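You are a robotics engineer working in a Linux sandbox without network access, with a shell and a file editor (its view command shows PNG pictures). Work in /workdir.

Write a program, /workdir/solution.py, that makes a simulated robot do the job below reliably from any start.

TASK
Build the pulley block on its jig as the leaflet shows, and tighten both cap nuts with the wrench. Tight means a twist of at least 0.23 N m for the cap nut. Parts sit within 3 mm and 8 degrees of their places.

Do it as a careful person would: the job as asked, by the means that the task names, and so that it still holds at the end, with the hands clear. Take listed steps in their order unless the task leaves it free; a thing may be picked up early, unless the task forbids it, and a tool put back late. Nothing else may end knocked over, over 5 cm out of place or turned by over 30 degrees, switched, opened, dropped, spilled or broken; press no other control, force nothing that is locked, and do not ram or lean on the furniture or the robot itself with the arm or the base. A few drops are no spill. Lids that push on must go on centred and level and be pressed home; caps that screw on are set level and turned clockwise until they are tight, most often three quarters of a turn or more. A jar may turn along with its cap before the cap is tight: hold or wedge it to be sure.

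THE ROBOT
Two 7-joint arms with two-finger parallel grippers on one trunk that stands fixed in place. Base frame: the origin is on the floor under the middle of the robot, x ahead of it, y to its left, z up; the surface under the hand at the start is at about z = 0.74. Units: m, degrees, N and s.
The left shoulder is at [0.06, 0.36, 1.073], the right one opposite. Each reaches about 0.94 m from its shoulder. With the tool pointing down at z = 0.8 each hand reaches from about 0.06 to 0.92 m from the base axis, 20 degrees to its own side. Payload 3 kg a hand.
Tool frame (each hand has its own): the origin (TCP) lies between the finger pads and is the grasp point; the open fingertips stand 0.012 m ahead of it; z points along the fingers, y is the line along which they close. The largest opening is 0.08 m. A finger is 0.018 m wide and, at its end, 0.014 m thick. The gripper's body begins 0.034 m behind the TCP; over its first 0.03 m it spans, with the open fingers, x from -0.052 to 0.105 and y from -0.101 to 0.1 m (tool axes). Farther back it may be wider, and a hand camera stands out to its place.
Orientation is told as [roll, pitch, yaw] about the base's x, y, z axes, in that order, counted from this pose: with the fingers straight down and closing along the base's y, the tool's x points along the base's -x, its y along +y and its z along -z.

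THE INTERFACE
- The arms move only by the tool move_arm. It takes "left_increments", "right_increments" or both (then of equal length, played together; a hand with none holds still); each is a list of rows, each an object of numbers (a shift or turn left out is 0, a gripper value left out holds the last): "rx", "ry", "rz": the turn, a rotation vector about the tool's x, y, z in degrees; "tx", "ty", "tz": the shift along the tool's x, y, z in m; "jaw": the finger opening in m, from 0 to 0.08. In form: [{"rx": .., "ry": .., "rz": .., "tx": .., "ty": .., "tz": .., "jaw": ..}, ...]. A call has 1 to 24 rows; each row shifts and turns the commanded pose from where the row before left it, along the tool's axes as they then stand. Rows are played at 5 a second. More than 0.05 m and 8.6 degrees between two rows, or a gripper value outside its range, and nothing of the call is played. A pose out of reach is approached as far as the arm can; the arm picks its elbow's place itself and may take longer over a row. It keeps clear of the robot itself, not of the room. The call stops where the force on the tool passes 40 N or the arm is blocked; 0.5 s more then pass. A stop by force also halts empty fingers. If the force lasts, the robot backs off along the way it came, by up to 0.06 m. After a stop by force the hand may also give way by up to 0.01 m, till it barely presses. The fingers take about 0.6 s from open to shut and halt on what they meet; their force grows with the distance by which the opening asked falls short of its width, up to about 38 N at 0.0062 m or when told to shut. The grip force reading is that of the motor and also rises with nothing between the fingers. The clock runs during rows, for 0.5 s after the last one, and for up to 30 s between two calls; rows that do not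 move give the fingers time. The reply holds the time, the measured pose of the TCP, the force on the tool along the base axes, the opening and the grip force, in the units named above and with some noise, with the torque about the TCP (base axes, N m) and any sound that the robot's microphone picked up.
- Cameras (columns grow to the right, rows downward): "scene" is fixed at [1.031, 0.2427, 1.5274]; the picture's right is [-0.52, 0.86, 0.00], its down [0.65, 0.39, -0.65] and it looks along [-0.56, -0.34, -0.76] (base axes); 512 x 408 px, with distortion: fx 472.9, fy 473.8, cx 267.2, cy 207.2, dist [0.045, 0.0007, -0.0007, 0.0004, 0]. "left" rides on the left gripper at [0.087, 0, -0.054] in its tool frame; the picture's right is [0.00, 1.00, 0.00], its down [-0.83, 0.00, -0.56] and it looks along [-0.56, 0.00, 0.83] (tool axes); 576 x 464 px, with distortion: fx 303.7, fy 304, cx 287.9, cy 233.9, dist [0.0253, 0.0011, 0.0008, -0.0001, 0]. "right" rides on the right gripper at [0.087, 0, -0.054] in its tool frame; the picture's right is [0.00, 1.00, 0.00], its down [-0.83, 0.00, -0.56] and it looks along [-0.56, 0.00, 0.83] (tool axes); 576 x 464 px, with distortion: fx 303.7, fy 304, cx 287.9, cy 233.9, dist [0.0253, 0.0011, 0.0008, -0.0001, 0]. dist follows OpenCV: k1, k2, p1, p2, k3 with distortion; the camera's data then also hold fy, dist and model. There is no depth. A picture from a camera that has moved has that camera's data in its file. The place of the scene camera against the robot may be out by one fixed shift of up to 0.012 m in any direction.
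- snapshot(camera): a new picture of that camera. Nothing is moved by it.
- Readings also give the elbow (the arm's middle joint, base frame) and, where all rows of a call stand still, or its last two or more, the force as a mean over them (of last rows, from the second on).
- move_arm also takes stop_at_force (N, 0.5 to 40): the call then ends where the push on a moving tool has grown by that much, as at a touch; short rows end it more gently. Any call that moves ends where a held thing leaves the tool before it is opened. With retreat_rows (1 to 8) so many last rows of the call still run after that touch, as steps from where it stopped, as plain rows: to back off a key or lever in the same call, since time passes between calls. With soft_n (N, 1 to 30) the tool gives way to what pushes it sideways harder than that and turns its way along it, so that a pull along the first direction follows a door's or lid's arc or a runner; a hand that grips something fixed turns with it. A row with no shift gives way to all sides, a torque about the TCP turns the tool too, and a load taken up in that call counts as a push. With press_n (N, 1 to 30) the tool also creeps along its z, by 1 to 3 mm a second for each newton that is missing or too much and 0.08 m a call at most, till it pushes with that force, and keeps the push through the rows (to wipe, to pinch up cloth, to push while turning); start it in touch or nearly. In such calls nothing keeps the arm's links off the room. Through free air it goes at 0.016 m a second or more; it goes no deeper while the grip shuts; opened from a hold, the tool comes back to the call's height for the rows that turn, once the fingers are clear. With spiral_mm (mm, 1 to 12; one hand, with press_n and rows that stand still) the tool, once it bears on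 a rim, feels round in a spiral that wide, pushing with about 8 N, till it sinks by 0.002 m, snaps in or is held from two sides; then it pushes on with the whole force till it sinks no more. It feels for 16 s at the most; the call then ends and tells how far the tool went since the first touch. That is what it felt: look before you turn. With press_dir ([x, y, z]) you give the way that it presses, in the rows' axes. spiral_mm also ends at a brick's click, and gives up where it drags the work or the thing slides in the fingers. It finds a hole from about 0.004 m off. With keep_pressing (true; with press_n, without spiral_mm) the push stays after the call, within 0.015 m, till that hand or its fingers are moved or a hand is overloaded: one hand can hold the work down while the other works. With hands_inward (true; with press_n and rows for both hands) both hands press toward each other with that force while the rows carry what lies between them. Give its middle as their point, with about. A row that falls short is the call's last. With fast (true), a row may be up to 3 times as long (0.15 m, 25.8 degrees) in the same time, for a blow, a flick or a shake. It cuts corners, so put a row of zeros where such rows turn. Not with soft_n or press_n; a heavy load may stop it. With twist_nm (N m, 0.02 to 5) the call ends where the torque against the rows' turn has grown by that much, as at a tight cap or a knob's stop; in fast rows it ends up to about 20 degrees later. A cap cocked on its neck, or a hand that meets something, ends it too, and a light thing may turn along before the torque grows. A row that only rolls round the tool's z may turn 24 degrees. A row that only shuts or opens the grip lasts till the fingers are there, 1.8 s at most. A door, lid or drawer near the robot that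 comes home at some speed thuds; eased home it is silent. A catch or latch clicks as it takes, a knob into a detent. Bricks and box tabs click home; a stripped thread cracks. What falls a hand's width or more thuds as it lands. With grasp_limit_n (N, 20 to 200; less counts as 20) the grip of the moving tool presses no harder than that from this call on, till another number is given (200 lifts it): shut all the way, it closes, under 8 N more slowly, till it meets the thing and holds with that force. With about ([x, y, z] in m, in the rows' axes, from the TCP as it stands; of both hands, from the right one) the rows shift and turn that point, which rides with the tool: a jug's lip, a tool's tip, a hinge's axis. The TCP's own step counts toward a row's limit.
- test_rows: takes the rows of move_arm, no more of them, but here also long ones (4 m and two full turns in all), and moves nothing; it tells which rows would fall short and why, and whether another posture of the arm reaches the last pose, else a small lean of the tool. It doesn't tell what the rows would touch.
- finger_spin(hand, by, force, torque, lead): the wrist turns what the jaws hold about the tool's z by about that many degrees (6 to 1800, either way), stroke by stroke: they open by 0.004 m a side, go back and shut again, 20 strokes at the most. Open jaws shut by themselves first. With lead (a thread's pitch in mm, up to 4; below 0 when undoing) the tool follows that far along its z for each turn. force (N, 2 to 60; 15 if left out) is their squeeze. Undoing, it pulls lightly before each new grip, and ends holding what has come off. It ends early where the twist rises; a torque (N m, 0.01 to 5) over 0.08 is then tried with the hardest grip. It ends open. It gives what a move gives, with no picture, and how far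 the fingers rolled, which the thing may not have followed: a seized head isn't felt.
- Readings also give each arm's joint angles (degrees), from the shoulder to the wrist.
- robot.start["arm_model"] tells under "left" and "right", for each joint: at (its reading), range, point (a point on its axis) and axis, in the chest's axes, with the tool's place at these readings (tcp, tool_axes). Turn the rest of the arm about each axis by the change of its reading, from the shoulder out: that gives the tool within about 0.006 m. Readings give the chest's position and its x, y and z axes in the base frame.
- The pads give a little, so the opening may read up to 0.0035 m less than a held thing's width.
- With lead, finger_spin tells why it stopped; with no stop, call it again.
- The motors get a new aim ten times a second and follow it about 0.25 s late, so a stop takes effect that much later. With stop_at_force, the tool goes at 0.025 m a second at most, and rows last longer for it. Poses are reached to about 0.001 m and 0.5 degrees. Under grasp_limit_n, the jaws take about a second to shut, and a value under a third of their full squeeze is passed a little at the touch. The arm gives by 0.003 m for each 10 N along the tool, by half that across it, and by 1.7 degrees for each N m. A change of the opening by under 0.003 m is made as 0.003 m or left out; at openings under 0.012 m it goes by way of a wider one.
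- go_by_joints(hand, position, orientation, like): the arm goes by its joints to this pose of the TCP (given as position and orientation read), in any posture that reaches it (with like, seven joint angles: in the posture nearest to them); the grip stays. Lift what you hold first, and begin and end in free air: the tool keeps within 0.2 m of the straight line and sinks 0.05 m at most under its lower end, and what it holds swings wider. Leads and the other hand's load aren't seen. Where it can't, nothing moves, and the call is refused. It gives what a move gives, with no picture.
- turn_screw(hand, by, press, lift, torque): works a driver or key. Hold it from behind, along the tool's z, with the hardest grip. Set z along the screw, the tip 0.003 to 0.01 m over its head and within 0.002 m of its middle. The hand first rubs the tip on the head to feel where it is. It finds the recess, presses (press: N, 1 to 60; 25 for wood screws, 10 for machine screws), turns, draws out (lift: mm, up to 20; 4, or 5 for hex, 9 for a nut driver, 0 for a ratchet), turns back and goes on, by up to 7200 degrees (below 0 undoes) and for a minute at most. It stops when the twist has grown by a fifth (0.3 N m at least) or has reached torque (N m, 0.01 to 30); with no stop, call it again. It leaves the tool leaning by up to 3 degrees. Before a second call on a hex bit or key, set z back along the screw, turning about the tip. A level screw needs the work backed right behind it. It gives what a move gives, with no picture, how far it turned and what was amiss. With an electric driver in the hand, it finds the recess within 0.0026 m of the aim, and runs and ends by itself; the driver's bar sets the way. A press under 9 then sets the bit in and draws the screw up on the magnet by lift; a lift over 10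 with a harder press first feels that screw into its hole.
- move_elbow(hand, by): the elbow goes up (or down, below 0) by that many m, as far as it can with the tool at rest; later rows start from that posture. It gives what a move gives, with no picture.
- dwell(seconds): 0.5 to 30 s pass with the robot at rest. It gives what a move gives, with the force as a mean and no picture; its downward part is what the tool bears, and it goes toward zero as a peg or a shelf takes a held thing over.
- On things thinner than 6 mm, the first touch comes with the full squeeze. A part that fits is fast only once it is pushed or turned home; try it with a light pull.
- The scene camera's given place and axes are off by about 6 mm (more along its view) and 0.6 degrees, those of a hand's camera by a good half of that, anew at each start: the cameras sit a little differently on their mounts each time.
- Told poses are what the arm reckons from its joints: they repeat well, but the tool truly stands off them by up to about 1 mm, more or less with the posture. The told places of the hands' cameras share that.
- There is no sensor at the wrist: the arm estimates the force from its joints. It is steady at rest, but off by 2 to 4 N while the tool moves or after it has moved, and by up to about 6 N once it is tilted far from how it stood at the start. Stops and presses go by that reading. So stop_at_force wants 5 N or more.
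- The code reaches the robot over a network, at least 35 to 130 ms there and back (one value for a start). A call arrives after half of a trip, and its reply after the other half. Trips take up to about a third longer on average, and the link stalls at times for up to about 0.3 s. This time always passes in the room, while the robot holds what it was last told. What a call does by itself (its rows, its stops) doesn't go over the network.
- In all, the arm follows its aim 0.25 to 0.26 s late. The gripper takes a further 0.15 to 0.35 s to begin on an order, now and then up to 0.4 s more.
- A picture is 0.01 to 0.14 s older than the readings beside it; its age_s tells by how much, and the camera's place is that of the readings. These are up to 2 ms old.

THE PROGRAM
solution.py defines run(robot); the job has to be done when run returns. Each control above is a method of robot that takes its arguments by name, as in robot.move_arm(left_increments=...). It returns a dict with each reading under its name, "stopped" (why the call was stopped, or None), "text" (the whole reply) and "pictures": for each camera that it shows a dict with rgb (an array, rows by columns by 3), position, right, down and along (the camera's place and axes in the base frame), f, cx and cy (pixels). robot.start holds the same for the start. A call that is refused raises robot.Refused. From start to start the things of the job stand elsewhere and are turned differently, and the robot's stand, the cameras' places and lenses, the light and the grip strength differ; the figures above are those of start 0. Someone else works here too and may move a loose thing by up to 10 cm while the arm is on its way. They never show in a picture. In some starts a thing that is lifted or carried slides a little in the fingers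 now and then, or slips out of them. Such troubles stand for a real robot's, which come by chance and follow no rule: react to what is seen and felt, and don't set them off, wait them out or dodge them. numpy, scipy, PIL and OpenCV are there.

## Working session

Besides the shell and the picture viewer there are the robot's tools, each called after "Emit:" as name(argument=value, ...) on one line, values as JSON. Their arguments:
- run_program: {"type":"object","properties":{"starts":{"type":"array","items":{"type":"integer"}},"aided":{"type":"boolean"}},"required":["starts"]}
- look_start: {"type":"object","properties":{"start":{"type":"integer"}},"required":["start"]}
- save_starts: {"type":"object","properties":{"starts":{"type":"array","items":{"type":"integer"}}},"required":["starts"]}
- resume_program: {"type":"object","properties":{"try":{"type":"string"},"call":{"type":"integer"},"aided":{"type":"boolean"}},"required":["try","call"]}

Start 0 reads:
time_s: 0.0
left_position: [0.5174, 0.2135, 1.0944]
left_orientation: [-0.1, 0.0, 0.0]
left_wrist_force: [0.0, 0.0, 0.0]
left_ft_torque: [0.0, 0.0, 0.0]
left_width: 0.08
left_grasp_force: 0.1
left_joint angles: [10.8, -12.6, 6.5, 129.1, 1.7, 63.5, 16.4]
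left_elbow: [0.069, 0.349, 1.399]
right_position: [0.4691, -0.3164, 1.0793]
right_orientation: [0.0, 0.0, 0.0]
right_wrist_force: [0.0, 0.0, 0.0]
right_ft_torque: [0.0, 0.0, 0.0]
right_width: 0.08
right_grasp_force: 0.1
right_joint angles: [0.9, -24.2, 4.8, 142.3, 2.3, 61.8, 4.2]
right_elbow: [0.0049, -0.354, 1.395]
chest position: [-0.0001, 0.0001, 1.0734]
chest axes: [[1.0, -0.0002, 0.0], [0.0002, 1.0, 0.0], [0.0, 0.0, 1.0]]
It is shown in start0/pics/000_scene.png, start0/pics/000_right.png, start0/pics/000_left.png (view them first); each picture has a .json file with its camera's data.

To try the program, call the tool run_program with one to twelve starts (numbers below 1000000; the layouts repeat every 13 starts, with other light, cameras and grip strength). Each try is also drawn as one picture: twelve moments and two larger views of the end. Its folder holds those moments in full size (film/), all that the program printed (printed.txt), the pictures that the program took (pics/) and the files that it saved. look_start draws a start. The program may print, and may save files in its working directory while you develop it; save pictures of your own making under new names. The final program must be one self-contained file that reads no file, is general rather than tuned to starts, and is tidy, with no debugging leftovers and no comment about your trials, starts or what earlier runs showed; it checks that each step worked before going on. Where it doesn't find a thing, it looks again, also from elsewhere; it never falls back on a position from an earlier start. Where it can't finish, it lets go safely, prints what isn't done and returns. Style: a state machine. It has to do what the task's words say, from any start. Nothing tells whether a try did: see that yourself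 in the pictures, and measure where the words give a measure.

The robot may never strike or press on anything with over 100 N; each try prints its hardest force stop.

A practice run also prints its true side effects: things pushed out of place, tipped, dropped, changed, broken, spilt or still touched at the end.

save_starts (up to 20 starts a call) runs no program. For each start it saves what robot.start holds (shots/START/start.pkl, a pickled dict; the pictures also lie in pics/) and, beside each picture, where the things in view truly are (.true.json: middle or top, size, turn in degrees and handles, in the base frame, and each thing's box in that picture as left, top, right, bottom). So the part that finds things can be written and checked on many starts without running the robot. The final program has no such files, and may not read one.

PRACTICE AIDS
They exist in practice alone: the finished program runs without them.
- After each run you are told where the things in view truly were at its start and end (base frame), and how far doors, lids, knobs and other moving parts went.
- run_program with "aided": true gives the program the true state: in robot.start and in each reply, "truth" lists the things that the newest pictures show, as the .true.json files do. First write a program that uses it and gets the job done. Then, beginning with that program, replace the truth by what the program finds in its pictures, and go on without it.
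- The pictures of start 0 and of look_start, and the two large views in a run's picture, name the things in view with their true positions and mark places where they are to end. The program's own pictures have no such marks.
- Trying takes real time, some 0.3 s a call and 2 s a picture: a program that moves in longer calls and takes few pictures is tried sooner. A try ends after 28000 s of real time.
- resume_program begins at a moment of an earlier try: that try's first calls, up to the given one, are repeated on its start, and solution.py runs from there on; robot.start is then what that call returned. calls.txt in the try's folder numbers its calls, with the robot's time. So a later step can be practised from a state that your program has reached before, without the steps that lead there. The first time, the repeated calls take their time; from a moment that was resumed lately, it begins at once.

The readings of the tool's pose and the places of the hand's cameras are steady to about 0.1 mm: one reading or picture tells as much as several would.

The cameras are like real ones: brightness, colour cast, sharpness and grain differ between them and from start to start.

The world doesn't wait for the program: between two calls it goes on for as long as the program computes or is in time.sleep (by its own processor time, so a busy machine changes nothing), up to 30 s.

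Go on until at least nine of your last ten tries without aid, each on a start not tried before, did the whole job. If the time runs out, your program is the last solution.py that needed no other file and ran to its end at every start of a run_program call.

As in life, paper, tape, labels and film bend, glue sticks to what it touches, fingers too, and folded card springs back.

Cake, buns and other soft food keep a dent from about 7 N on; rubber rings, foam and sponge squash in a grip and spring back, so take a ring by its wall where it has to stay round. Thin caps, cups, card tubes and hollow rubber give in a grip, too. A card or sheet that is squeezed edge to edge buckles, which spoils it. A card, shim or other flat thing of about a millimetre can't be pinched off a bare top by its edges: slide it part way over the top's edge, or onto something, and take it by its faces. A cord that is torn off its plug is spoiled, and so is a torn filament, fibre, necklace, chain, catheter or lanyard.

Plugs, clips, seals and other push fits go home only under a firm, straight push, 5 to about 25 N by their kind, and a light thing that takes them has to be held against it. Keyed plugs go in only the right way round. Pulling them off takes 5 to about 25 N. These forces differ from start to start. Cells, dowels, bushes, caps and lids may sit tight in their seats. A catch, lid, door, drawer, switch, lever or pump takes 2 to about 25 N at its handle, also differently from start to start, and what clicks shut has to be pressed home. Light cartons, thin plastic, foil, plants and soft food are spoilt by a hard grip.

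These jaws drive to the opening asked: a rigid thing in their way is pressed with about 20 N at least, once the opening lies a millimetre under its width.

```bash
cd /workdir; ls -laR . | head -50; cat start0/pics/*.json; nproc; free -g; python3 -c "import cv2, scipy, numpy; print(cv2.__version__, scipy.__version__, numpy.__version__)"
```

```text
.:
total 16
drwxr-xr-x  4 agent agent 4096 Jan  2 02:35 .
drwxr-xr-x 22 root  root  4096 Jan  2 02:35 ..
drwxr-xr-x  2 agent agent 4096 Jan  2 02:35 pics
drwxr-xr-x  3 agent agent 4096 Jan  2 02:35 start0

./pics:
total 8
drwxr-xr-x 2 agent agent 4096 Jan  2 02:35 .
drwxr-xr-x 4 agent agent 4096 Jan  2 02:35 ..

./start0:
total 12
drwxr-xr-x 3 agent agent 4096 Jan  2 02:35 .
drwxr-xr-x 4 agent agent 4096 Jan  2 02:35 ..
drwxr-xr-x 2 agent agent 4096 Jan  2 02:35 pics

./start0/pics:
total 1280
drwxr-xr-x 2 agent agent   4096 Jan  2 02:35 .
drwxr-xr-x 3 agent agent   4096 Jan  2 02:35 ..
-rw-r--r-- 1 agent agent    274 Jan  1  1970 000_left.json
-rw-r--r-- 1 agent agent 430516 Jan  1  1970 000_left.png
-rw-r--r-- 1 agent agent    274 Jan  1  1970 000_right.json
-rw-r--r-- 1 agent agent 456729 Jan  1  1970 000_right.png
-rw-r--r-- 1 agent agent    273 Jan  1  1970 000_scene.json
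-rw-r--r-- 1 agent agent 396274 Jan  1  1970 000_scene.png
{"position": [0.4298, 0.2138, 1.1488], "right": [-0.0004, 1.0, -0.0002], "down": [0.8274, 0.0004, 0.5618], "along": [0.5618, 0.0001, -0.8274], "f": 303.7, "cx": 287.9, "cy": 233.9, "fy": 304.0, "dist": [0.0253, 0.0011, 0.0008, -0.0001, 0], "model": "radial", "age_s": 0.038}{"position": [0.3825, -0.3163, 1.1329], "right": [0.0004, 1.0, 0.0009], "down": [0.8266, -0.0009, 0.5627], "along": [0.5627, 0.0005, -0.8266], "f": 303.7, "cx": 287.9, "cy": 233.9, "fy": 304.0, "dist": [0.0253, 0.0011, 0.0008, -0.0001, 0], "model": "radial", "age_s": 0.051}{"position": [1.031, 0.2427, 1.5274], "right": [-0.5174, 0.8557, 0.0], "down": [0.6512, 0.3938, -0.6488], "along": [-0.5552, -0.3357, -0.761], "f": 472.9, "cx": 267.2, "cy": 207.2, "fy": 473.8, "dist": [0.045, 0.0007, -0.0007, 0.0004, 0], "model": "radial", "age_s": 0.032}2
               total        used        free      shared  buff/cache   available
Mem:               3           0           3           0           0           3
Swap:              0           0           0
4.12.0 1.16.1 2.3.5
```

View /workdir/start0/pics/000_scene.png

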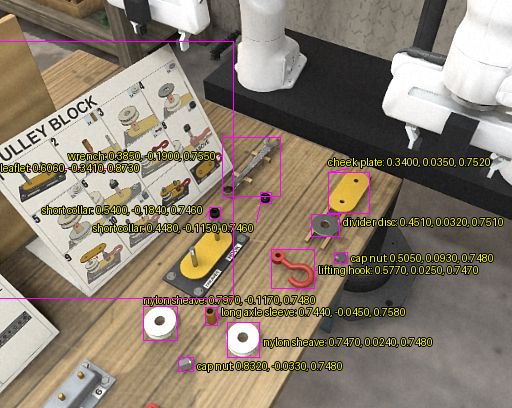

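View /workdir/start0/pics/000_right.png

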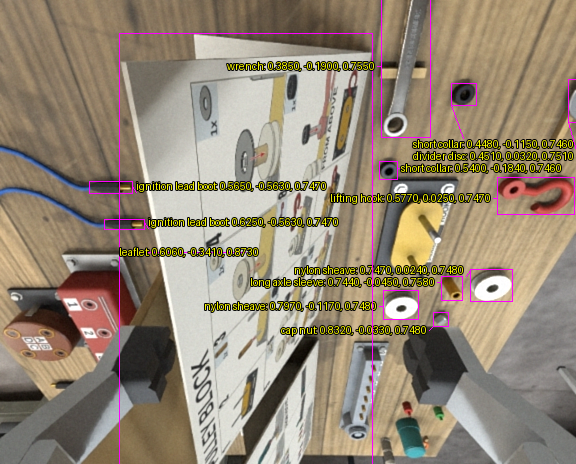

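View /workdir/start0/pics/000_left.png

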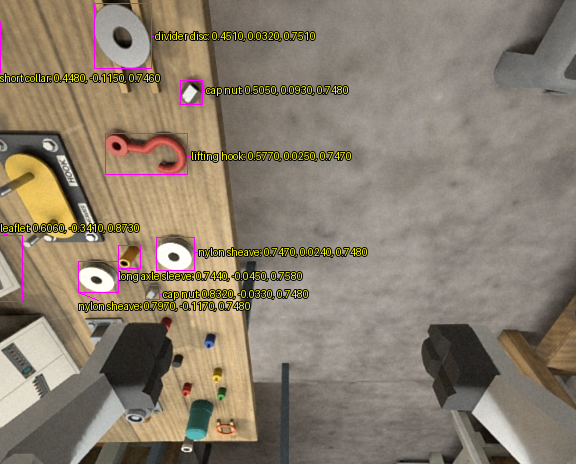

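Emit:
save_starts(starts=[0,1,2,3,4,5,6,7,8,9,10,11,12])

```text
shots/0: start.pkl, pics/000_scene.true.json, pics/000_right.true.json, pics/000_left.true.json
shots/1: start.pkl, pics/000_scene.true.json, pics/000_right.true.json, pics/000_left.true.json
shots/2: start.pkl, pics/000_scene.true.json, pics/000_right.true.json, pics/000_left.true.json
shots/3: start.pkl, pics/000_scene.true.json, pics/000_right.true.json, pics/000_left.true.json
shots/4: start.pkl, pics/000_scene.true.json, pics/000_right.true.json, pics/000_left.true.json
shots/5: start.pkl, pics/000_scene.true.json, pics/000_right.true.json, pics/000_left.true.json
shots/6: start.pkl, pics/000_scene.true.json, pics/000_right.true.json, pics/000_left.true.json
shots/7: start.pkl, pics/000_scene.true.json, pics/000_right.true.json, pics/000_left.true.json
shots/8: start.pkl, pics/000_scene.true.json, pics/000_right.true.json, pics/000_left.true.json
shots/9: start.pkl, pics/000_scene.true.json, pics/000_right.true.json, pics/000_left.true.json
shots/10: start.pkl, pics/000_scene.true.json, pics/000_right.true.json, pics/000_left.true.json
shots/11: start.pkl, pics/000_scene.true.json, pics/000_right.true.json, pics/000_left.true.json
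shots/12: start.pkl, pics/000_scene.true.json, pics/000_right.true.json, pics/000_left.true.json
```

```bash
cd /workdir; ls -R shots/0; cat shots/0/pics/000_scene.true.json; echo; cat shots/0/pics/000_right.true.json; python3 -c "
import pickle
d=pickle.load(open('shots/0/start.pkl','rb'))
for k,v in d.items():
    if k=='pictures':
        for c,p in v.items(): print(c,{a:(b if a!='rgb' else b.shape) for a,b in p.items()})
    else: print(k,':',v)
"
```

```text
shots/0:
pics
start.pkl

shots/0/pics:
000_left.json
000_left.png
000_left.true.json
000_right.json
000_right.png
000_right.true.json
000_scene.json
000_scene.png
000_scene.true.json
{"time_s": 0.0, "things": [{"name": "long axle sleeve", "centre": [0.744, -0.045, 0.758], "size": [0.018, 0.017, 0.037], "yaw": -119.0, "tilt": 0, "foot_top_z": [0.74, 0.777], "box": [205, 307, 217, 325]}, {"name": "nylon sheave", "centre": [0.797, -0.117, 0.748], "size": [0.056, 0.056, 0.017], "yaw": 146.0, "tilt": 0, "foot_top_z": [0.74, 0.757], "box": [143, 306, 177, 340]}, {"name": "short collar", "centre": [0.448, -0.115, 0.746], "size": [0.022, 0.021, 0.012], "yaw": 88.0, "tilt": 0, "foot_top_z": [0.74, 0.752], "box": [260, 192, 271, 203]}, {"name": "nylon sheave", "centre": [0.747, 0.024, 0.748], "size": [0.056, 0.056, 0.017], "yaw": -42.0, "tilt": 0, "foot_top_z": [0.74, 0.757], "box": [227, 322, 259, 357]}, {"name": "short collar", "centre": [0.54, -0.184, 0.746], "size": [0.022, 0.021, 0.012], "yaw": -81.0, "tilt": 0, "foot_top_z": [0.74, 0.752], "box": [209, 207, 220, 219]}, {"name": "divider disc", "centre": [0.451, 0.032, 0.751], "size": [0.057, 0.057, 0.003], "yaw": -180.0, "tilt": 0, "foot_top_z": [0.75, 0.753], "box": [311, 214, 339, 236]}, {"name": "cheek plate", "centre": [0.34, 0.035, 0.752], "size": [0.13, 0.058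, 0.004], "yaw": 180.0, "tilt": 0, "foot_top_z": [0.75, 0.754], "box": [328, 172, 369, 213]}, {"name": "lifting hook", "centre": [0.577, 0.025, 0.747], "size": [0.104, 0.061, 0.018], "yaw": 79.0, "tilt": 0, "foot_top_z": [0.737, 0.756], "box": [271, 249, 314, 288]}, {"name": "cap nut", "centre": [0.505, 0.093, 0.748], "size": [0.017, 0.02, 0.021], "yaw": -44.0, "tilt": 90, "foot_top_z": [0.74, 0.757], "box": [334, 252, 347, 263]}, {"name": "cap nut", "centre": [0.832, -0.033, 0.748], "size": [0.017, 0.02, 0.021], "yaw": 145.0, "tilt": 90, "foot_top_z": [0.74, 0.757], "box": [178, 357, 193, 371]}, {"name": "leaflet", "centre": [0.606, -0.341, 0.873], "size": [0.42, 0.193, 0.265], "yaw": 175.0, "tilt": 0, "foot_top_z": [0.74, 1.005], "box": [-2, 41, 233, 298]}, {"name": "wrench", "centre": [0.385, -0.19, 0.755], "size": [0.215, 0.039, 0.011], "yaw": -180.0, "tilt": 2, "foot_top_z": [0.748, 0.761], "handles": [[0.384, -0.189, 0.755]], "box": [222, 137, 280, 196]}, {"name": "ignition lead boot", "centre": [0.565, -0.563, 0.747], "size": [0.016, 0.016, 0.054], "yaw": 180.0, "tilt": 90, "foot_top_z": [0.737, 0.758]}, {"name": "ignition lead boot", "centre": [0.625, -0.563, 0.747], "size": [0.016, 0.016, 0.054], "yaw": 180.0, "tilt": 90, "foot_top_z": [0.737, 0.758]}]}
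{"time_s": 0.0, "things": [{"name": "long axle sleeve", "centre": [0.744, -0.045, 0.758], "size": [0.018, 0.017, 0.037], "yaw": -119.0, "tilt": 0, "foot_top_z": [0.74, 0.777], "box": [441, 276, 462, 300]}, {"name": "nylon sheave", "centre": [0.797, -0.117, 0.748], "size": [0.056, 0.056, 0.017], "yaw": 146.0, "tilt": 0, "foot_top_z": [0.74, 0.757], "box": [383, 290, 418, 319]}, {"name": "short collar", "centre": [0.448, -0.115, 0.746], "size": [0.022, 0.021, 0.012], "yaw": 88.0, "tilt": 0, "foot_top_z": [0.74, 0.752], "box": [451, 83, 476, 105]}, {"name": "nylon sheave", "centre": [0.747, 0.024, 0.748], "size": [0.056, 0.056, 0.017], "yaw": -42.0, "tilt": 0, "foot_top_z": [0.74, 0.757], "box": [470, 269, 512, 301]}, {"name": "short collar", "centre": [0.54, -0.184, 0.746], "size": [0.022, 0.021, 0.012], "yaw": -81.0, "tilt": 0, "foot_top_z": [0.74, 0.752], "box": [379, 161, 397, 179]}, {"name": "divider disc", "centre": [0.451, 0.032, 0.751], "size": [0.057, 0.057, 0.003], "yaw": -180.0, "tilt": 0, "foot_top_z": [0.75, 0.753], "box": [568, 79, 585, 122]}, {"name": "cheek plate", "centre": [0.34, 0.035, 0.752], "size": [0.13, 0.058, 0.004], "yaw": 180.0, "tilt": 0, "foot_top_z": [0.75, 0.754]}, {"name": "lifting hook", "centre": [0.577, 0.025, 0.747], "size": [0.104, 0.061, 0.018], "yaw": 79.0, "tilt": 0, "foot_top_z": [0.737, 0.756], "box": [497, 177, 574, 214]}, {"name": "cap nut", "centre": [0.505, 0.093, 0.748], "size": [0.017, 0.02, 0.021], "yaw": -44.0, "tilt": 90, "foot_top_z": [0.74, 0.757]}, {"name": "cap nut", "centre": [0.832, -0.033, 0.748], "size": [0.017, 0.02, 0.021], "yaw": 145.0, "tilt": 90, "foot_top_z": [0.74, 0.757], "box": [433, 312, 448, 326]}, {"name": "leaflet", "centre": [0.606, -0.341, 0.873], "size": [0.42, 0.193, 0.265], "yaw": 175.0, "tilt": 0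, "foot_top_z": [0.74, 1.005], "box": [119, 33, 372, 471]}, {"name": "wrench", "centre": [0.385, -0.19, 0.755], "size": [0.215, 0.039, 0.011], "yaw": -180.0, "tilt": 2, "foot_top_z": [0.748, 0.761], "handles": [[0.384, -0.189, 0.755]], "box": [381, -1, 430, 137]}, {"name": "ignition lead boot", "centre": [0.565, -0.563, 0.747], "size": [0.016, 0.016, 0.054], "yaw": 180.0, "tilt": 90, "foot_top_z": [0.737, 0.758], "box": [89, 181, 132, 193]}, {"name": "ignition lead boot", "centre": [0.625, -0.563, 0.747], "size": [0.016, 0.016, 0.054], "yaw": 180.0, "tilt": 90, "foot_top_z": [0.737, 0.758], "box": [104, 219, 144, 229]}]}stopped : None
text : time_s: 0.0
left_position: [0.5174, 0.2135, 1.0944]
left_orientation: [-0.1, 0.0, 0.0]
left_wrist_force: [0.0, 0.0, 0.0]
left_ft_torque: [0.0, 0.0, 0.0]
left_width: 0.08
left_grasp_force: 0.1
left_joint angles: [10.8, -12.6, 6.5, 129.1, 1.7, 63.5, 16.4]
left_elbow: [0.069, 0.349, 1.399]
right_position: [0.4691, -0.3164, 1.0793]
right_orientation: [0.0, 0.0, 0.0]
right_wrist_force: [0.0, 0.0, 0.0]
right_ft_torque: [0.0, 0.0, 0.0]
right_width: 0.08
right_grasp_force: 0.1
right_joint angles: [0.9, -24.2, 4.8, 142.3, 2.3, 61.8, 4.2]
right_elbow: [0.0049, -0.354, 1.395]
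chest position: [-0.0001, 0.0001, 1.0734]
chest axes: [[1.0, -0.0002, 0.0], [0.0002, 1.0, 0.0], [0.0, 0.0, 1.0]]
time_s : 0.0
left_position : [0.5174, 0.2135, 1.0944]
left_orientation : [-0.1, 0.0, 0.0]
left_wrist_force : [0.0, 0.0, 0.0]
left_ft_torque : [0.0, 0.0, 0.0]
left_width : 0.08
left_grasp_force : 0.1
left_joint angles : [10.8, -12.6, 6.5, 129.1, 1.7, 63.5, 16.4]
left_elbow : [0.069, 0.349, 1.399]
right_position : [0.4691, -0.3164, 1.0793]
right_orientation : [0.0, 0.0, 0.0]
right_wrist_force : [0.0, 0.0, 0.0]
right_ft_torque : [0.0, 0.0, 0.0]
right_width : 0.08
right_grasp_force : 0.1
right_joint angles : [0.9, -24.2, 4.8, 142.3, 2.3, 61.8, 4.2]
right_elbow : [0.0049, -0.354, 1.395]
chest position : [-0.0001, 0.0001, 1.0734]
chest axes : [[1.0, -0.0002, 0.0], [0.0002, 1.0, 0.0], [0.0, 0.0, 1.0]]
scene {'position': array([1.031 , 0.2427, 1.5274]), 'right': array([-0.5174,  0.8557,  0.    ]), 'down': array([ 0.6512,  0.3938, -0.6488]), 'along': array([-0.5552, -0.3357, -0.761 ]), 'f': 472.9, 'cx': 267.2, 'cy': 207.2, 'fy': 473.8, 'dist': array([ 0.045 ,  0.0007, -0.0007,  0.0004,  0.    ]), 'model': 'radial', 'age_s': 0.032, 'rgb': (408, 512, 3)}
right {'position': array([ 0.3825, -0.3163,  1.1329]), 'right': array([4.e-04, 1.e+00, 9.e-04]), 'down': array([ 0.8266, -0.0009,  0.5627]), 'along': array([ 5.627e-01,  5.000e-04, -8.266e-01]), 'f': 303.7, 'cx': 287.9, 'cy': 233.9, 'fy': 304.0, 'dist': array([ 0.0253,  0.0011,  0.0008, -0.0001,  0.    ]), 'model': 'radial', 'age_s': 0.051, 'rgb': (464, 576, 3)}
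left {'position': array([0.4298, 0.2138, 1.1488]), 'right': array([-4.e-04,  1.e+00, -2.e-04]), 'down': array([8.274e-01, 4.000e-04, 5.618e-01]), 'along': array([ 5.618e-01,  1.000e-04, -8.274e-01]), 'f': 303.7, 'cx': 287.9, 'cy': 233.9, 'fy': 304.0, 'dist': array([ 0.0253,  0.0011,  0.0008, -0.0001,  0.    ]), 'model': 'radial', 'age_s': 0.038, 'rgb': (464, 576, 3)}
arm_model : {'left': {'at': [10.81, -12.63, 6.51, 129.12, 1.66, 63.47, 16.45], 'range': [[-164.0, 164.0], [-99.0, 99.0], [-164.0, 164.0], [6.0, 174.0], [-164.0, 164.0], [-33.0, 179.0], [-209.0, 119.0]], 'point': [[0.06, 0.36, 0.0], [0.06, 0.36, 0.0], [-0.0078, 0.373, 0.3084], [0.069, 0.3488, 0.3263], [0.4331, 0.2388, 0.2283], [0.4331, 0.2388, 0.2283], [0.5174, 0.2138, 0.1213]], 'axis': [[0.0, 0.0, -1.0], [0.1876, 0.9822, 0.0], [0.2147, -0.041, -0.9758], [0.2951, 0.9552, 0.0248], [-0.8578, 0.2534, 0.4472], [0.2827, 0.9592, -0.0012], [0.0008, 0.001, 1.0]], 'slides': [False, False, False, False, False, False, False], 'tcp': [0.5173, 0.2137, 0.0213], 'tool_axes': [[-1.0, -0.0004, 0.0008], [-0.0004, 1.0, -0.001], [-0.0008, -0.001, -1.0]]}, 'right': {'at': [0.86, -24.19, 4.85, 142.31, 2.25, 61.8, 4.25], 'range': [[-164.0, 164.0], [-99.0, 99.0], [-164.0, 164.0], [6.0, 174.0], [-164.0, 164.0], [-33.0, 179.0], [-209.0, 119.0]], 'point': [[0.06, -0.36, 0.0], [0.06, -0.36, 0.0], [-0.0695, -0.3619, 0.2882], [0.0054, -0.3538, 0.3219], [0.3815, -0.3228, 0.2133], [0.3815, -0.3228, 0.2133], [0.4693, -0.3163, 0.1063]], 'axis': [[0.0, 0.0, 1.0], [-0.015, 0.9999, 0.0], [-0.4098, -0.0062, 0.9122], [-0.0921, 0.9951, -0.0346], [0.8791, 0.0649, -0.4722], [-0.0736, 0.9973, 0.0], [0.0004, 0.0001, -1.0]], 'slides': [False, False, False, False, False, False, False], 'tcp': [0.4694, -0.3163, 0.0063], 'tool_axes': [[-1.0, 0.0004, -0.0004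], [0.0004, 1.0, 0.0001], [0.0004, 0.0001, -1.0]]}}
```

```bash
cd /workdir; python3 -c "
import pickle, numpy as np, cv2, json
ims=[]
for s in range(13):
    d=pickle.load(open(f'shots/{s}/start.pkl','rb'))
    print(s, d['left_position'], d['left_orientation'], d['right_position'], d['right_orientation'], d['chest position'], d['scene']['position'] if 'scene' in d else d['pictures']['scene']['position'], d['pictures']['scene']['rgb'].shape, d['pictures']['left']['rgb'].shape, d['pictures']['left']['f'])
    t=json.load(open(f'shots/{s}/pics/000_scene.true.json'))
    for th in t['things']: print('    ',th['name'],th['centre'],th['size'],th['yaw'],th['tilt'],th['foot_top_z'])
    ims.append(cv2.resize(d['pictures']['scene']['rgb'],(512,408)))
ims+= [np.zeros_like(ims[0])]*3
for k in range(2):
    m=np.vstack([np.hstack(ims[k*6+i*3:k*6+i*3+3]) for i in range(2)])
    cv2.imwrite(f'/tmp/m{k}.png',m[:,:,::-1])
"
```

```text
0 [0.5174, 0.2135, 1.0944] [-0.1, 0.0, 0.0] [0.4691, -0.3164, 1.0793] [0.0, 0.0, 0.0] [-0.0001, 0.0001, 1.0734] [1.031  0.2427 1.5274] (408, 512, 3) (464, 576, 3) 303.7
     long axle sleeve [0.744, -0.045, 0.758] [0.018, 0.017, 0.037] -119.0 0 [0.74, 0.777]
     nylon sheave [0.797, -0.117, 0.748] [0.056, 0.056, 0.017] 146.0 0 [0.74, 0.757]
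     short collar [0.448, -0.115, 0.746] [0.022, 0.021, 0.012] 88.0 0 [0.74, 0.752]
     nylon sheave [0.747, 0.024, 0.748] [0.056, 0.056, 0.017] -42.0 0 [0.74, 0.757]
     short collar [0.54, -0.184, 0.746] [0.022, 0.021, 0.012] -81.0 0 [0.74, 0.752]
     divider disc [0.451, 0.032, 0.751] [0.057, 0.057, 0.003] -180.0 0 [0.75, 0.753]
     cheek plate [0.34, 0.035, 0.752] [0.13, 0.058, 0.004] 180.0 0 [0.75, 0.754]
     lifting hook [0.577, 0.025, 0.747] [0.104, 0.061, 0.018] 79.0 0 [0.737, 0.756]
     cap nut [0.505, 0.093, 0.748] [0.017, 0.02, 0.021] -44.0 90 [0.74, 0.757]
     cap nut [0.832, -0.033, 0.748] [0.017, 0.02, 0.021] 145.0 90 [0.74, 0.757]
     leaflet [0.606, -0.341, 0.873] [0.42, 0.193, 0.265] 175.0 0 [0.74, 1.005]
     wrench [0.385, -0.19, 0.755] [0.215, 0.039, 0.011] -180.0 2 [0.748, 0.761]
     ignition lead boot [0.565, -0.563, 0.747] [0.016, 0.016, 0.054] 180.0 90 [0.737, 0.758]
     ignition lead boot [0.625, -0.563, 0.747] [0.016, 0.016, 0.054] 180.0 90 [0.737, 0.758]
1 [0.5886, 0.1431, 1.0192] [0.0, 0.0, 0.0] [0.5783, -0.3389, 1.0759] [0.0, 0.0, 0.0] [0.0, -0.0001, 1.073] [1.4451 0.3943 1.6358] (408, 512, 3) (464, 576, 3) 303.7
     long axle sleeve [0.875, -0.053, 0.758] [0.018, 0.017, 0.037] -159.0 0 [0.74, 0.777]
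     nylon sheave [0.749, 0.01, 0.748] [0.056, 0.056, 0.017] -25.0 0 [0.74, 0.757]
     short collar [0.545, -0.227, 0.746] [0.022, 0.021, 0.012] 81.0 0 [0.74, 0.752]
     nylon sheave [0.627, -0.055, 0.748] [0.056, 0.056, 0.017] 159.0 0 [0.74, 0.757]
     short collar [0.675, -0.233, 0.746] [0.022, 0.021, 0.012] -40.0 0 [0.74, 0.752]
     divider disc [0.502, 0.0, 0.748] [0.057, 0.057, 0.003] 175.0 14 [0.739, 0.757]
     cheek plate [0.34, 0.035, 0.752] [0.13, 0.058, 0.004] 180.0 0 [0.75, 0.754]
     lifting hook [0.414, -0.098, 0.747] [0.104, 0.061, 0.018] -162.0 0 [0.737, 0.756]
     cap nut [0.547, 0.092, 0.748] [0.017, 0.02, 0.021] -121.0 90 [0.74, 0.757]
     cap nut [0.572, 0.044, 0.748] [0.017, 0.02, 0.021] -176.0 90 [0.74, 0.757]
     leaflet [0.506, -0.37, 0.873] [0.42, 0.193, 0.265] -177.0 0 [0.74, 1.005]
     wrench [0.385, -0.19, 0.755] [0.215, 0.039, 0.011] -180.0 2 [0.748, 0.761]
2 [0.5641, 0.2878, 1.0282] [0.0, 0.0, 0.0] [0.6599, -0.1503, 1.0415] [0.0, 0.0, 0.0] [-0.0, 0.0001, 1.073] [1.0528 0.6443 1.3911] (408, 512, 3) (464, 576, 3) 303.7
     long axle sleeve [0.884, 0.157, 0.758] [0.018, 0.017, 0.037] -106.0 0 [0.74, 0.777]
     nylon sheave [0.854, -0.052, 0.748] [0.056, 0.056, 0.017] 88.0 0 [0.74, 0.757]
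     short collar [0.802, 0.072, 0.746] [0.022, 0.021, 0.012] 101.0 0 [0.74, 0.752]
     nylon sheave [0.697, 0.101, 0.748] [0.056, 0.056, 0.017] -105.0 0 [0.74, 0.757]
     short collar [0.662, 0.18, 0.746] [0.022, 0.021, 0.012] -130.0 0 [0.74, 0.752]
     divider disc [0.477, 0.042, 0.741] [0.057, 0.057, 0.003] -172.0 0 [0.74, 0.743]
     cheek plate [0.34, 0.135, 0.752] [0.13, 0.058, 0.004] 180.0 0 [0.75, 0.754]
     lifting hook [0.293, 0.019, 0.747] [0.104, 0.061, 0.018] -105.0 0 [0.737, 0.756]
     cap nut [0.369, -0.024, 0.748] [0.017, 0.02, 0.021] -24.0 90 [0.74, 0.757]
     cap nut [0.541, 0.17, 0.748] [0.017, 0.02, 0.021] -88.0 90 [0.74, 0.757]
     leaflet [0.507, -0.271, 0.873] [0.42, 0.193, 0.265] -174.0 0 [0.74, 1.005]
     wrench [0.385, -0.09, 0.755] [0.215, 0.039, 0.011] -180.0 2 [0.748, 0.761]
     red dripper [0.92, 0.07, 0.754] [0.02, 0.02, 0.029] 180.0 0 [0.74, 0.769]
3 [0.564, 0.3744, 1.0632] [0.0, 0.0, 0.0] [0.4788, -0.0779, 1.0441] [-0.1, 0.2, -0.1] [0.0003, -0.0001, 1.0729] [1.1514 0.4328 1.4746] (408, 512, 3) (464, 576, 3) 303.7
     long axle sleeve [0.722, 0.214, 0.758] [0.018, 0.017, 0.037] 71.0 0 [0.74, 0.777]
     nylon sheave [0.592, 0.149, 0.748] [0.056, 0.056, 0.017] -110.0 0 [0.74, 0.757]
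     short collar [0.586, -0.047, 0.746] [0.022, 0.021, 0.012] -149.0 0 [0.74, 0.752]
     nylon sheave [0.831, 0.2, 0.748] [0.056, 0.056, 0.017] 38.0 0 [0.74, 0.757]
     short collar [0.566, 0.223, 0.746] [0.022, 0.021, 0.012] -124.0 0 [0.74, 0.752]
     divider disc [0.416, 0.146, 0.748] [0.057, 0.057, 0.003] 180.0 13 [0.74, 0.755]
     cheek plate [0.263, 0.148, 0.749] [0.13, 0.058, 0.004] -179.0 13 [0.74, 0.757]
     lifting hook [0.429, 0.053, 0.747] [0.104, 0.061, 0.018] 0.0 0 [0.737, 0.756]
     cap nut [0.753, 0.027, 0.748] [0.017, 0.02, 0.021] 13.0 90 [0.74, 0.757]
     cap nut [0.848, -0.003, 0.748] [0.017, 0.02, 0.021] 90.0 90 [0.74, 0.757]
     leaflet [0.429, -0.204, 0.873] [0.42, 0.193, 0.265] -174.0 0 [0.74, 1.005]
     wrench [0.335, -0.04, 0.755] [0.215, 0.039, 0.011] -180.0 2 [0.748, 0.761]
4 [0.5714, 0.1343, 1.0115] [0.0, 0.0, 0.0] [0.5903, -0.3564, 1.0118] [0.0, -0.1, 0.0] [0.0, -0.0, 1.073] [ 0.35   -0.7728  1.4069] (408, 512, 3) (464, 576, 3) 303.7
     long axle sleeve [0.804, -0.213, 0.758] [0.018, 0.017, 0.037] 37.0 0 [0.74, 0.777]
     nylon sheave [0.693, -0.075, 0.748] [0.056, 0.056, 0.017] -41.0 0 [0.74, 0.757]
     short collar [0.641, -0.191, 0.746] [0.022, 0.021, 0.012] -6.0 0 [0.74, 0.752]
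     nylon sheave [0.579, -0.208, 0.748] [0.056, 0.056, 0.017] 175.0 0 [0.74, 0.757]
     short collar [0.626, -0.115, 0.746] [0.022, 0.021, 0.012] 174.0 0 [0.74, 0.752]
     divider disc [0.699, -0.297, 0.741] [0.057, 0.057, 0.003] -68.0 0 [0.74, 0.743]
     cheek plate [0.615, -0.41, 0.752] [0.13, 0.058, 0.004] -90.0 0 [0.75, 0.754]
     lifting hook [0.759, -0.423, 0.747] [0.104, 0.061, 0.018] 107.0 0 [0.737, 0.756]
     cap nut [0.745, 0.162, 0.748] [0.017, 0.02, 0.021] -106.0 90 [0.74, 0.757]
     cap nut [0.64, 0.147, 0.748] [0.017, 0.02, 0.021] 94.0 90 [0.74, 0.757]
     blue dripper [0.6, 0.22, 0.754] [0.02, 0.02, 0.029] -90.0 0 [0.74, 0.769]
     red dripper [0.68, 0.17, 0.754] [0.02, 0.02, 0.029] -90.0 0 [0.74, 0.769]
     blanking cap [0.68, 0.29, 0.75] [0.02, 0.02, 0.02] -90.0 0 [0.74, 0.76]
     yellow dripper [0.6, 0.34, 0.754] [0.02, 0.02, 0.029] -90.0 0 [0.74, 0.769]
     wrench [0.84, -0.365, 0.755] [0.215, 0.039, 0.011] -90.0 2 [0.748, 0.761]
     red dripper [0.68, 0.4, 0.754] [0.02, 0.02, 0.029] -90.0 0 [0.74, 0.769]
5 [0.5594, 0.1686, 1.1044] [0.0, 0.0, 0.2] [0.5084, -0.3505, 1.0333] [0.0, 0.0, 0.1] [0.0, -0.0, 1.0729] [1.1282 0.4689 1.3465] (408, 512, 3) (464, 576, 3) 303.7
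     long axle sleeve [0.416, -0.078, 0.758] [0.018, 0.017, 0.037] 81.0 0 [0.74, 0.777]
     nylon sheave [0.768, -0.139, 0.748] [0.056, 0.056, 0.017] -72.0 0 [0.74, 0.757]
     short collar [0.835, -0.1, 0.746] [0.022, 0.021, 0.012] 176.0 0 [0.74, 0.752]
     nylon sheave [0.75, 0.05, 0.748] [0.056, 0.056, 0.017] -40.0 0 [0.74, 0.757]
     short collar [0.542, -0.169, 0.746] [0.022, 0.021, 0.012] -31.0 0 [0.74, 0.752]
     divider disc [0.554, -0.023, 0.741] [0.057, 0.057, 0.003] -162.0 0 [0.74, 0.743]
     cheek plate [0.331, 0.073, 0.748] [0.13, 0.058, 0.004] -179.0 13 [0.74, 0.757]
     lifting hook [0.328, -0.08, 0.747] [0.104, 0.061, 0.018] -93.0 0 [0.737, 0.756]
     cap nut [0.67, -0.009, 0.748] [0.017, 0.02, 0.021] 112.0 90 [0.74, 0.757]
     cap nut [0.617, 0.027, 0.748] [0.017, 0.02, 0.021] 14.0 90 [0.74, 0.757]
     leaflet [0.501, -0.372, 0.873] [0.42, 0.193, 0.265] -175.0 0 [0.74, 1.005]
     wrench [0.385, -0.19, 0.755] [0.215, 0.039, 0.011] -180.0 2 [0.748, 0.761]
6 [0.5864, 0.3381, 1.1118] [0.0, 0.0, 0.0] [0.4547, -0.1699, 1.0179] [0.0, 0.0, -0.2] [-0.0002, 0.0001, 1.073] [1.0001 0.5367 1.4957] (408, 512, 3) (464, 576, 3) 303.7
     long axle sleeve [0.729, -0.012, 0.758] [0.018, 0.017, 0.037] -113.0 0 [0.74, 0.777]
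     nylon sheave [0.806, 0.119, 0.748] [0.056, 0.056, 0.017] 31.0 0 [0.74, 0.757]
     short collar [0.711, 0.082, 0.746] [0.022, 0.021, 0.012] 77.0 0 [0.74, 0.752]
     nylon sheave [0.529, 0.218, 0.748] [0.056, 0.056, 0.017] -79.0 0 [0.74, 0.757]
     short collar [0.487, -0.035, 0.746] [0.022, 0.021, 0.012] -31.0 0 [0.74, 0.752]
     divider disc [0.446, 0.22, 0.748] [0.057, 0.057, 0.003] -175.0 14 [0.739, 0.757]
     cheek plate [0.289, 0.182, 0.752] [0.13, 0.058, 0.004] -178.0 0 [0.75, 0.754]
     lifting hook [0.288, 0.059, 0.747] [0.104, 0.061, 0.018] -29.0 0 [0.737, 0.756]
     cap nut [0.607, -0.039, 0.748] [0.017, 0.02, 0.021] -71.0 90 [0.74, 0.757]
     cap nut [0.624, 0.136, 0.748] [0.017, 0.02, 0.021] -13.0 90 [0.74, 0.757]
     leaflet [0.609, -0.184, 0.873] [0.42, 0.193, 0.265] -177.0 0 [0.74, 1.005]
     wrench [0.335, -0.04, 0.755] [0.215, 0.039, 0.011] -180.0 2 [0.748, 0.761]
7 [0.5553, 0.261, 1.0395] [0.1, 0.1, -0.1] [0.4691, -0.2145, 1.0704] [0.0, 0.0, 0.0] [-0.0, 0.0, 1.0731] [1.3595 0.6932 1.5005] (408, 512, 3) (464, 576, 3) 303.7
     long axle sleeve [0.864, -0.035, 0.758] [0.018, 0.017, 0.037] -52.0 0 [0.74, 0.777]
     nylon sheave [0.806, 0.106, 0.748] [0.056, 0.056, 0.017] -110.0 0 [0.74, 0.757]
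     short collar [0.686, -0.136, 0.746] [0.022, 0.021, 0.012] 122.0 0 [0.74, 0.752]
     nylon sheave [0.605, 0.116, 0.748] [0.056, 0.056, 0.017] 10.0 0 [0.74, 0.757]
     short collar [0.62, 0.052, 0.746] [0.022, 0.021, 0.012] 162.0 0 [0.74, 0.752]
     divider disc [0.52, 0.121, 0.747] [0.057, 0.057, 0.003] 175.0 12 [0.737, 0.757]
     cheek plate [0.34, 0.085, 0.752] [0.13, 0.058, 0.004] 180.0 0 [0.75, 0.754]
     lifting hook [0.449, -0.004, 0.747] [0.104, 0.061, 0.018] -179.0 0 [0.737, 0.756]
     cap nut [0.546, -0.027, 0.748] [0.017, 0.02, 0.021] 118.0 90 [0.74, 0.757]
     cap nut [0.263, 0.146, 0.748] [0.017, 0.02, 0.021] -155.0 90 [0.74, 0.757]
     leaflet [0.491, -0.289, 0.873] [0.42, 0.193, 0.265] -175.0 0 [0.74, 1.005]
     wrench [0.385, -0.14, 0.755] [0.215, 0.039, 0.011] -180.0 2 [0.748, 0.761]
8 [0.5346, 0.1503, 1.0157] [0.0, 0.0, 0.0] [0.5549, -0.2565, 1.0771] [0.0, 0.0, 0.1] [-0.0002, -0.0002, 1.0731] [1.2669 0.6387 1.6758] (408, 512, 3) (464, 576, 3) 303.7
     long axle sleeve [0.695, -0.076, 0.758] [0.018, 0.017, 0.037] -53.0 0 [0.74, 0.777]
     nylon sheave [0.871, -0.13, 0.748] [0.056, 0.056, 0.017] -174.0 0 [0.74, 0.757]
     short collar [0.559, -0.054, 0.746] [0.022, 0.021, 0.012] 104.0 0 [0.74, 0.752]
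     nylon sheave [0.708, -0.005, 0.748] [0.056, 0.056, 0.017] -96.0 0 [0.74, 0.757]
     short collar [0.797, -0.033, 0.746] [0.022, 0.021, 0.012] -149.0 0 [0.74, 0.752]
     divider disc [0.399, -0.078, 0.741] [0.057, 0.057, 0.003] -178.0 0 [0.74, 0.743]
     cheek plate [0.34, 0.035, 0.752] [0.13, 0.058, 0.004] 180.0 0 [0.75, 0.754]
     lifting hook [0.486, -0.086, 0.747] [0.104, 0.061, 0.018] 91.0 0 [0.737, 0.756]
     cap nut [0.622, -0.064, 0.748] [0.017, 0.02, 0.021] 51.0 90 [0.74, 0.757]
     cap nut [0.781, 0.034, 0.748] [0.017, 0.02, 0.021] -81.0 90 [0.74, 0.757]
     leaflet [0.512, -0.333, 0.873] [0.42, 0.193, 0.265] 178.0 0 [0.74, 1.005]
     wrench [0.385, -0.19, 0.755] [0.215, 0.039, 0.011] -180.0 2 [0.748, 0.761]
9 [0.5191, 0.1541, 1.028] [0.1, 0.0, -0.1] [0.5877, -0.3271, 1.104] [0.0, -0.1, -0.1] [-0.0001, -0.0002, 1.073] [0.9728 0.3558 1.5385] (408, 512, 3) (464, 576, 3) 303.7
     long axle sleeve [0.747, -0.154, 0.758] [0.018, 0.017, 0.037] -1.0 0 [0.74, 0.777]
     nylon sheave [0.712, -0.037, 0.748] [0.056, 0.056, 0.017] -111.0 0 [0.74, 0.757]
     short collar [0.81, 0.04, 0.746] [0.022, 0.021, 0.012] -110.0 0 [0.74, 0.752]
     nylon sheave [0.817, -0.093, 0.748] [0.056, 0.056, 0.017] 71.0 0 [0.74, 0.757]
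     short collar [0.726, 0.081, 0.746] [0.022, 0.021, 0.012] 134.0 0 [0.74, 0.752]
     divider disc [0.506, 0.07, 0.748] [0.057, 0.057, 0.003] -178.0 15 [0.738, 0.758]
     cheek plate [0.339, -0.054, 0.742] [0.13, 0.058, 0.004] -171.0 0 [0.74, 0.744]
     lifting hook [0.49, -0.088, 0.747] [0.104, 0.061, 0.018] -22.0 0 [0.737, 0.756]
     cap nut [0.32, -0.128, 0.748] [0.017, 0.02, 0.021] 150.0 90 [0.74, 0.757]
     cap nut [0.602, 0.028, 0.748] [0.017, 0.02, 0.021] 12.0 90 [0.74, 0.757]
     leaflet [0.584, -0.365, 0.873] [0.42, 0.193, 0.265] -178.0 0 [0.74, 1.005]
     ignition lead boot [0.565, -0.563, 0.747] [0.016, 0.016, 0.054] 180.0 90 [0.737, 0.758]
     ignition lead boot [0.625, -0.563, 0.747] [0.016, 0.016, 0.054] 180.0 90 [0.737, 0.758]
     wrench [0.385, -0.19, 0.755] [0.215, 0.039, 0.011] -180.0 2 [0.748, 0.761]
10 [0.5595, 0.4055, 1.0308] [0.0, 0.0, 0.0] [0.4871, -0.1666, 1.0897] [0.0, -0.1, 0.0] [0.0, 0.0, 1.073] [1.1133 0.6592 1.3635] (408, 512, 3) (464, 576, 3) 303.7
     long axle sleeve [0.747, 0.075, 0.758] [0.018, 0.017, 0.037] 33.0 0 [0.74, 0.777]
     nylon sheave [0.747, 0.152, 0.748] [0.056, 0.056, 0.017] 14.0 0 [0.74, 0.757]
     short collar [0.815, 0.098, 0.746] [0.022, 0.021, 0.012] 77.0 0 [0.74, 0.752]
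     nylon sheave [0.592, 0.091, 0.748] [0.056, 0.056, 0.017] 97.0 0 [0.74, 0.757]
     short collar [0.678, 0.095, 0.746] [0.022, 0.021, 0.012] -84.0 0 [0.74, 0.752]
     divider disc [0.573, 0.218, 0.749] [0.057, 0.057, 0.003] 175.0 15 [0.739, 0.758]
     cheek plate [0.429, 0.184, 0.752] [0.13, 0.058, 0.004] 178.0 0 [0.75, 0.754]
     lifting hook [0.469, 0.046, 0.747] [0.104, 0.061, 0.018] 2.0 0 [0.737, 0.756]
     cap nut [0.854, 0.217, 0.748] [0.017, 0.02, 0.021] 3.0 90 [0.74, 0.757]
     cap nut [0.899, 0.108, 0.748] [0.017, 0.02, 0.021] -85.0 90 [0.74, 0.757]
     leaflet [0.618, -0.213, 0.873] [0.42, 0.193, 0.265] -169.0 0 [0.74, 1.005]
     wrench [0.485, -0.04, 0.755] [0.215, 0.039, 0.011] -180.0 2 [0.748, 0.761]
11 [0.4805, 0.0648, 1.0236] [0.0, 0.0, -0.1] [0.501, -0.3014, 1.0732] [-0.1, -0.1, 0.0] [-0.0, -0.0001, 1.0729] [ 0.5364 -0.8412  1.393 ] (408, 512, 3) (464, 576, 3) 303.7
     long axle sleeve [0.64, 0.057, 0.758] [0.018, 0.017, 0.037] 15.0 0 [0.74, 0.777]
     nylon sheave [0.692, -0.006, 0.748] [0.056, 0.056, 0.017] -73.0 0 [0.74, 0.757]
     short collar [0.719, 0.125, 0.746] [0.022, 0.021, 0.012] 142.0 0 [0.74, 0.752]
     nylon sheave [0.601, -0.116, 0.748] [0.056, 0.056, 0.017] -148.0 0 [0.74, 0.757]
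     short collar [0.684, -0.219, 0.746] [0.022, 0.021, 0.012] 155.0 0 [0.74, 0.752]
     divider disc [0.612, -0.297, 0.751] [0.057, 0.057, 0.003] -91.0 0 [0.75, 0.753]
     cheek plate [0.615, -0.41, 0.752] [0.13, 0.058, 0.004] -90.0 0 [0.75, 0.754]
     lifting hook [0.718, -0.373, 0.747] [0.104, 0.061, 0.018] -12.0 0 [0.737, 0.756]
     cap nut [0.56, -0.206, 0.748] [0.017, 0.02, 0.021] 30.0 90 [0.74, 0.757]
     cap nut [0.561, -0.481, 0.748] [0.017, 0.02, 0.021] 100.0 90 [0.74, 0.757]
     blue dripper [0.6, 0.22, 0.754] [0.02, 0.02, 0.029] -90.0 0 [0.74, 0.769]
     red dripper [0.68, 0.17, 0.754] [0.02, 0.02, 0.029] -90.0 0 [0.74, 0.769]
     yellow dripper [0.6, 0.34, 0.754] [0.02, 0.02, 0.029] -90.0 0 [0.74, 0.769]
     blanking cap [0.68, 0.29, 0.75] [0.02, 0.02, 0.02] -90.0 0 [0.74, 0.76]
12 [0.5762, 0.3196, 1.0122] [0.0, 0.0, 0.0] [0.651, -0.1912, 1.0266] [0.0, 0.0, 0.0] [-0.0001, -0.0001, 1.0728] [1.0921 0.3894 1.5254] (408, 512, 3) (464, 576, 3) 303.7
     long axle sleeve [0.709, -0.033, 0.758] [0.018, 0.017, 0.037] -6.0 0 [0.74, 0.777]
     nylon sheave [0.742, 0.046, 0.748] [0.056, 0.056, 0.017] -168.0 0 [0.74, 0.757]
     short collar [0.835, 0.005, 0.746] [0.022, 0.021, 0.012] 101.0 0 [0.74, 0.752]
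     nylon sheave [0.527, 0.129, 0.748] [0.056, 0.056, 0.017] 179.0 0 [0.74, 0.757]
     short collar [0.672, 0.123, 0.746] [0.022, 0.021, 0.012] 87.0 0 [0.74, 0.752]
     divider disc [0.414, 0.185, 0.751] [0.057, 0.057, 0.003] -179.0 0 [0.75, 0.753]
     cheek plate [0.289, 0.221, 0.749] [0.13, 0.058, 0.004] 177.0 13 [0.74, 0.758]
     lifting hook [0.321, 0.072, 0.747] [0.104, 0.061, 0.018] 110.0 0 [0.737, 0.756]
     cap nut [0.737, 0.182, 0.748] [0.017, 0.02, 0.021] 69.0 90 [0.74, 0.757]
     cap nut [0.533, 0.221, 0.748] [0.017, 0.02, 0.021] -102.0 90 [0.74, 0.757]
     leaflet [0.487, -0.208, 0.873] [0.42, 0.193, 0.265] 179.0 0 [0.74, 1.005]
     red dripper [0.87, 0.12, 0.754] [0.02, 0.02, 0.029] 180.0 0 [0.74, 0.769]
     blue dripper [0.92, 0.2, 0.754] [0.02, 0.02, 0.029] 180.0 0 [0.74, 0.769]
     wrench [0.335, -0.04, 0.755] [0.215, 0.039, 0.011] -180.0 2 [0.748, 0.761]
```

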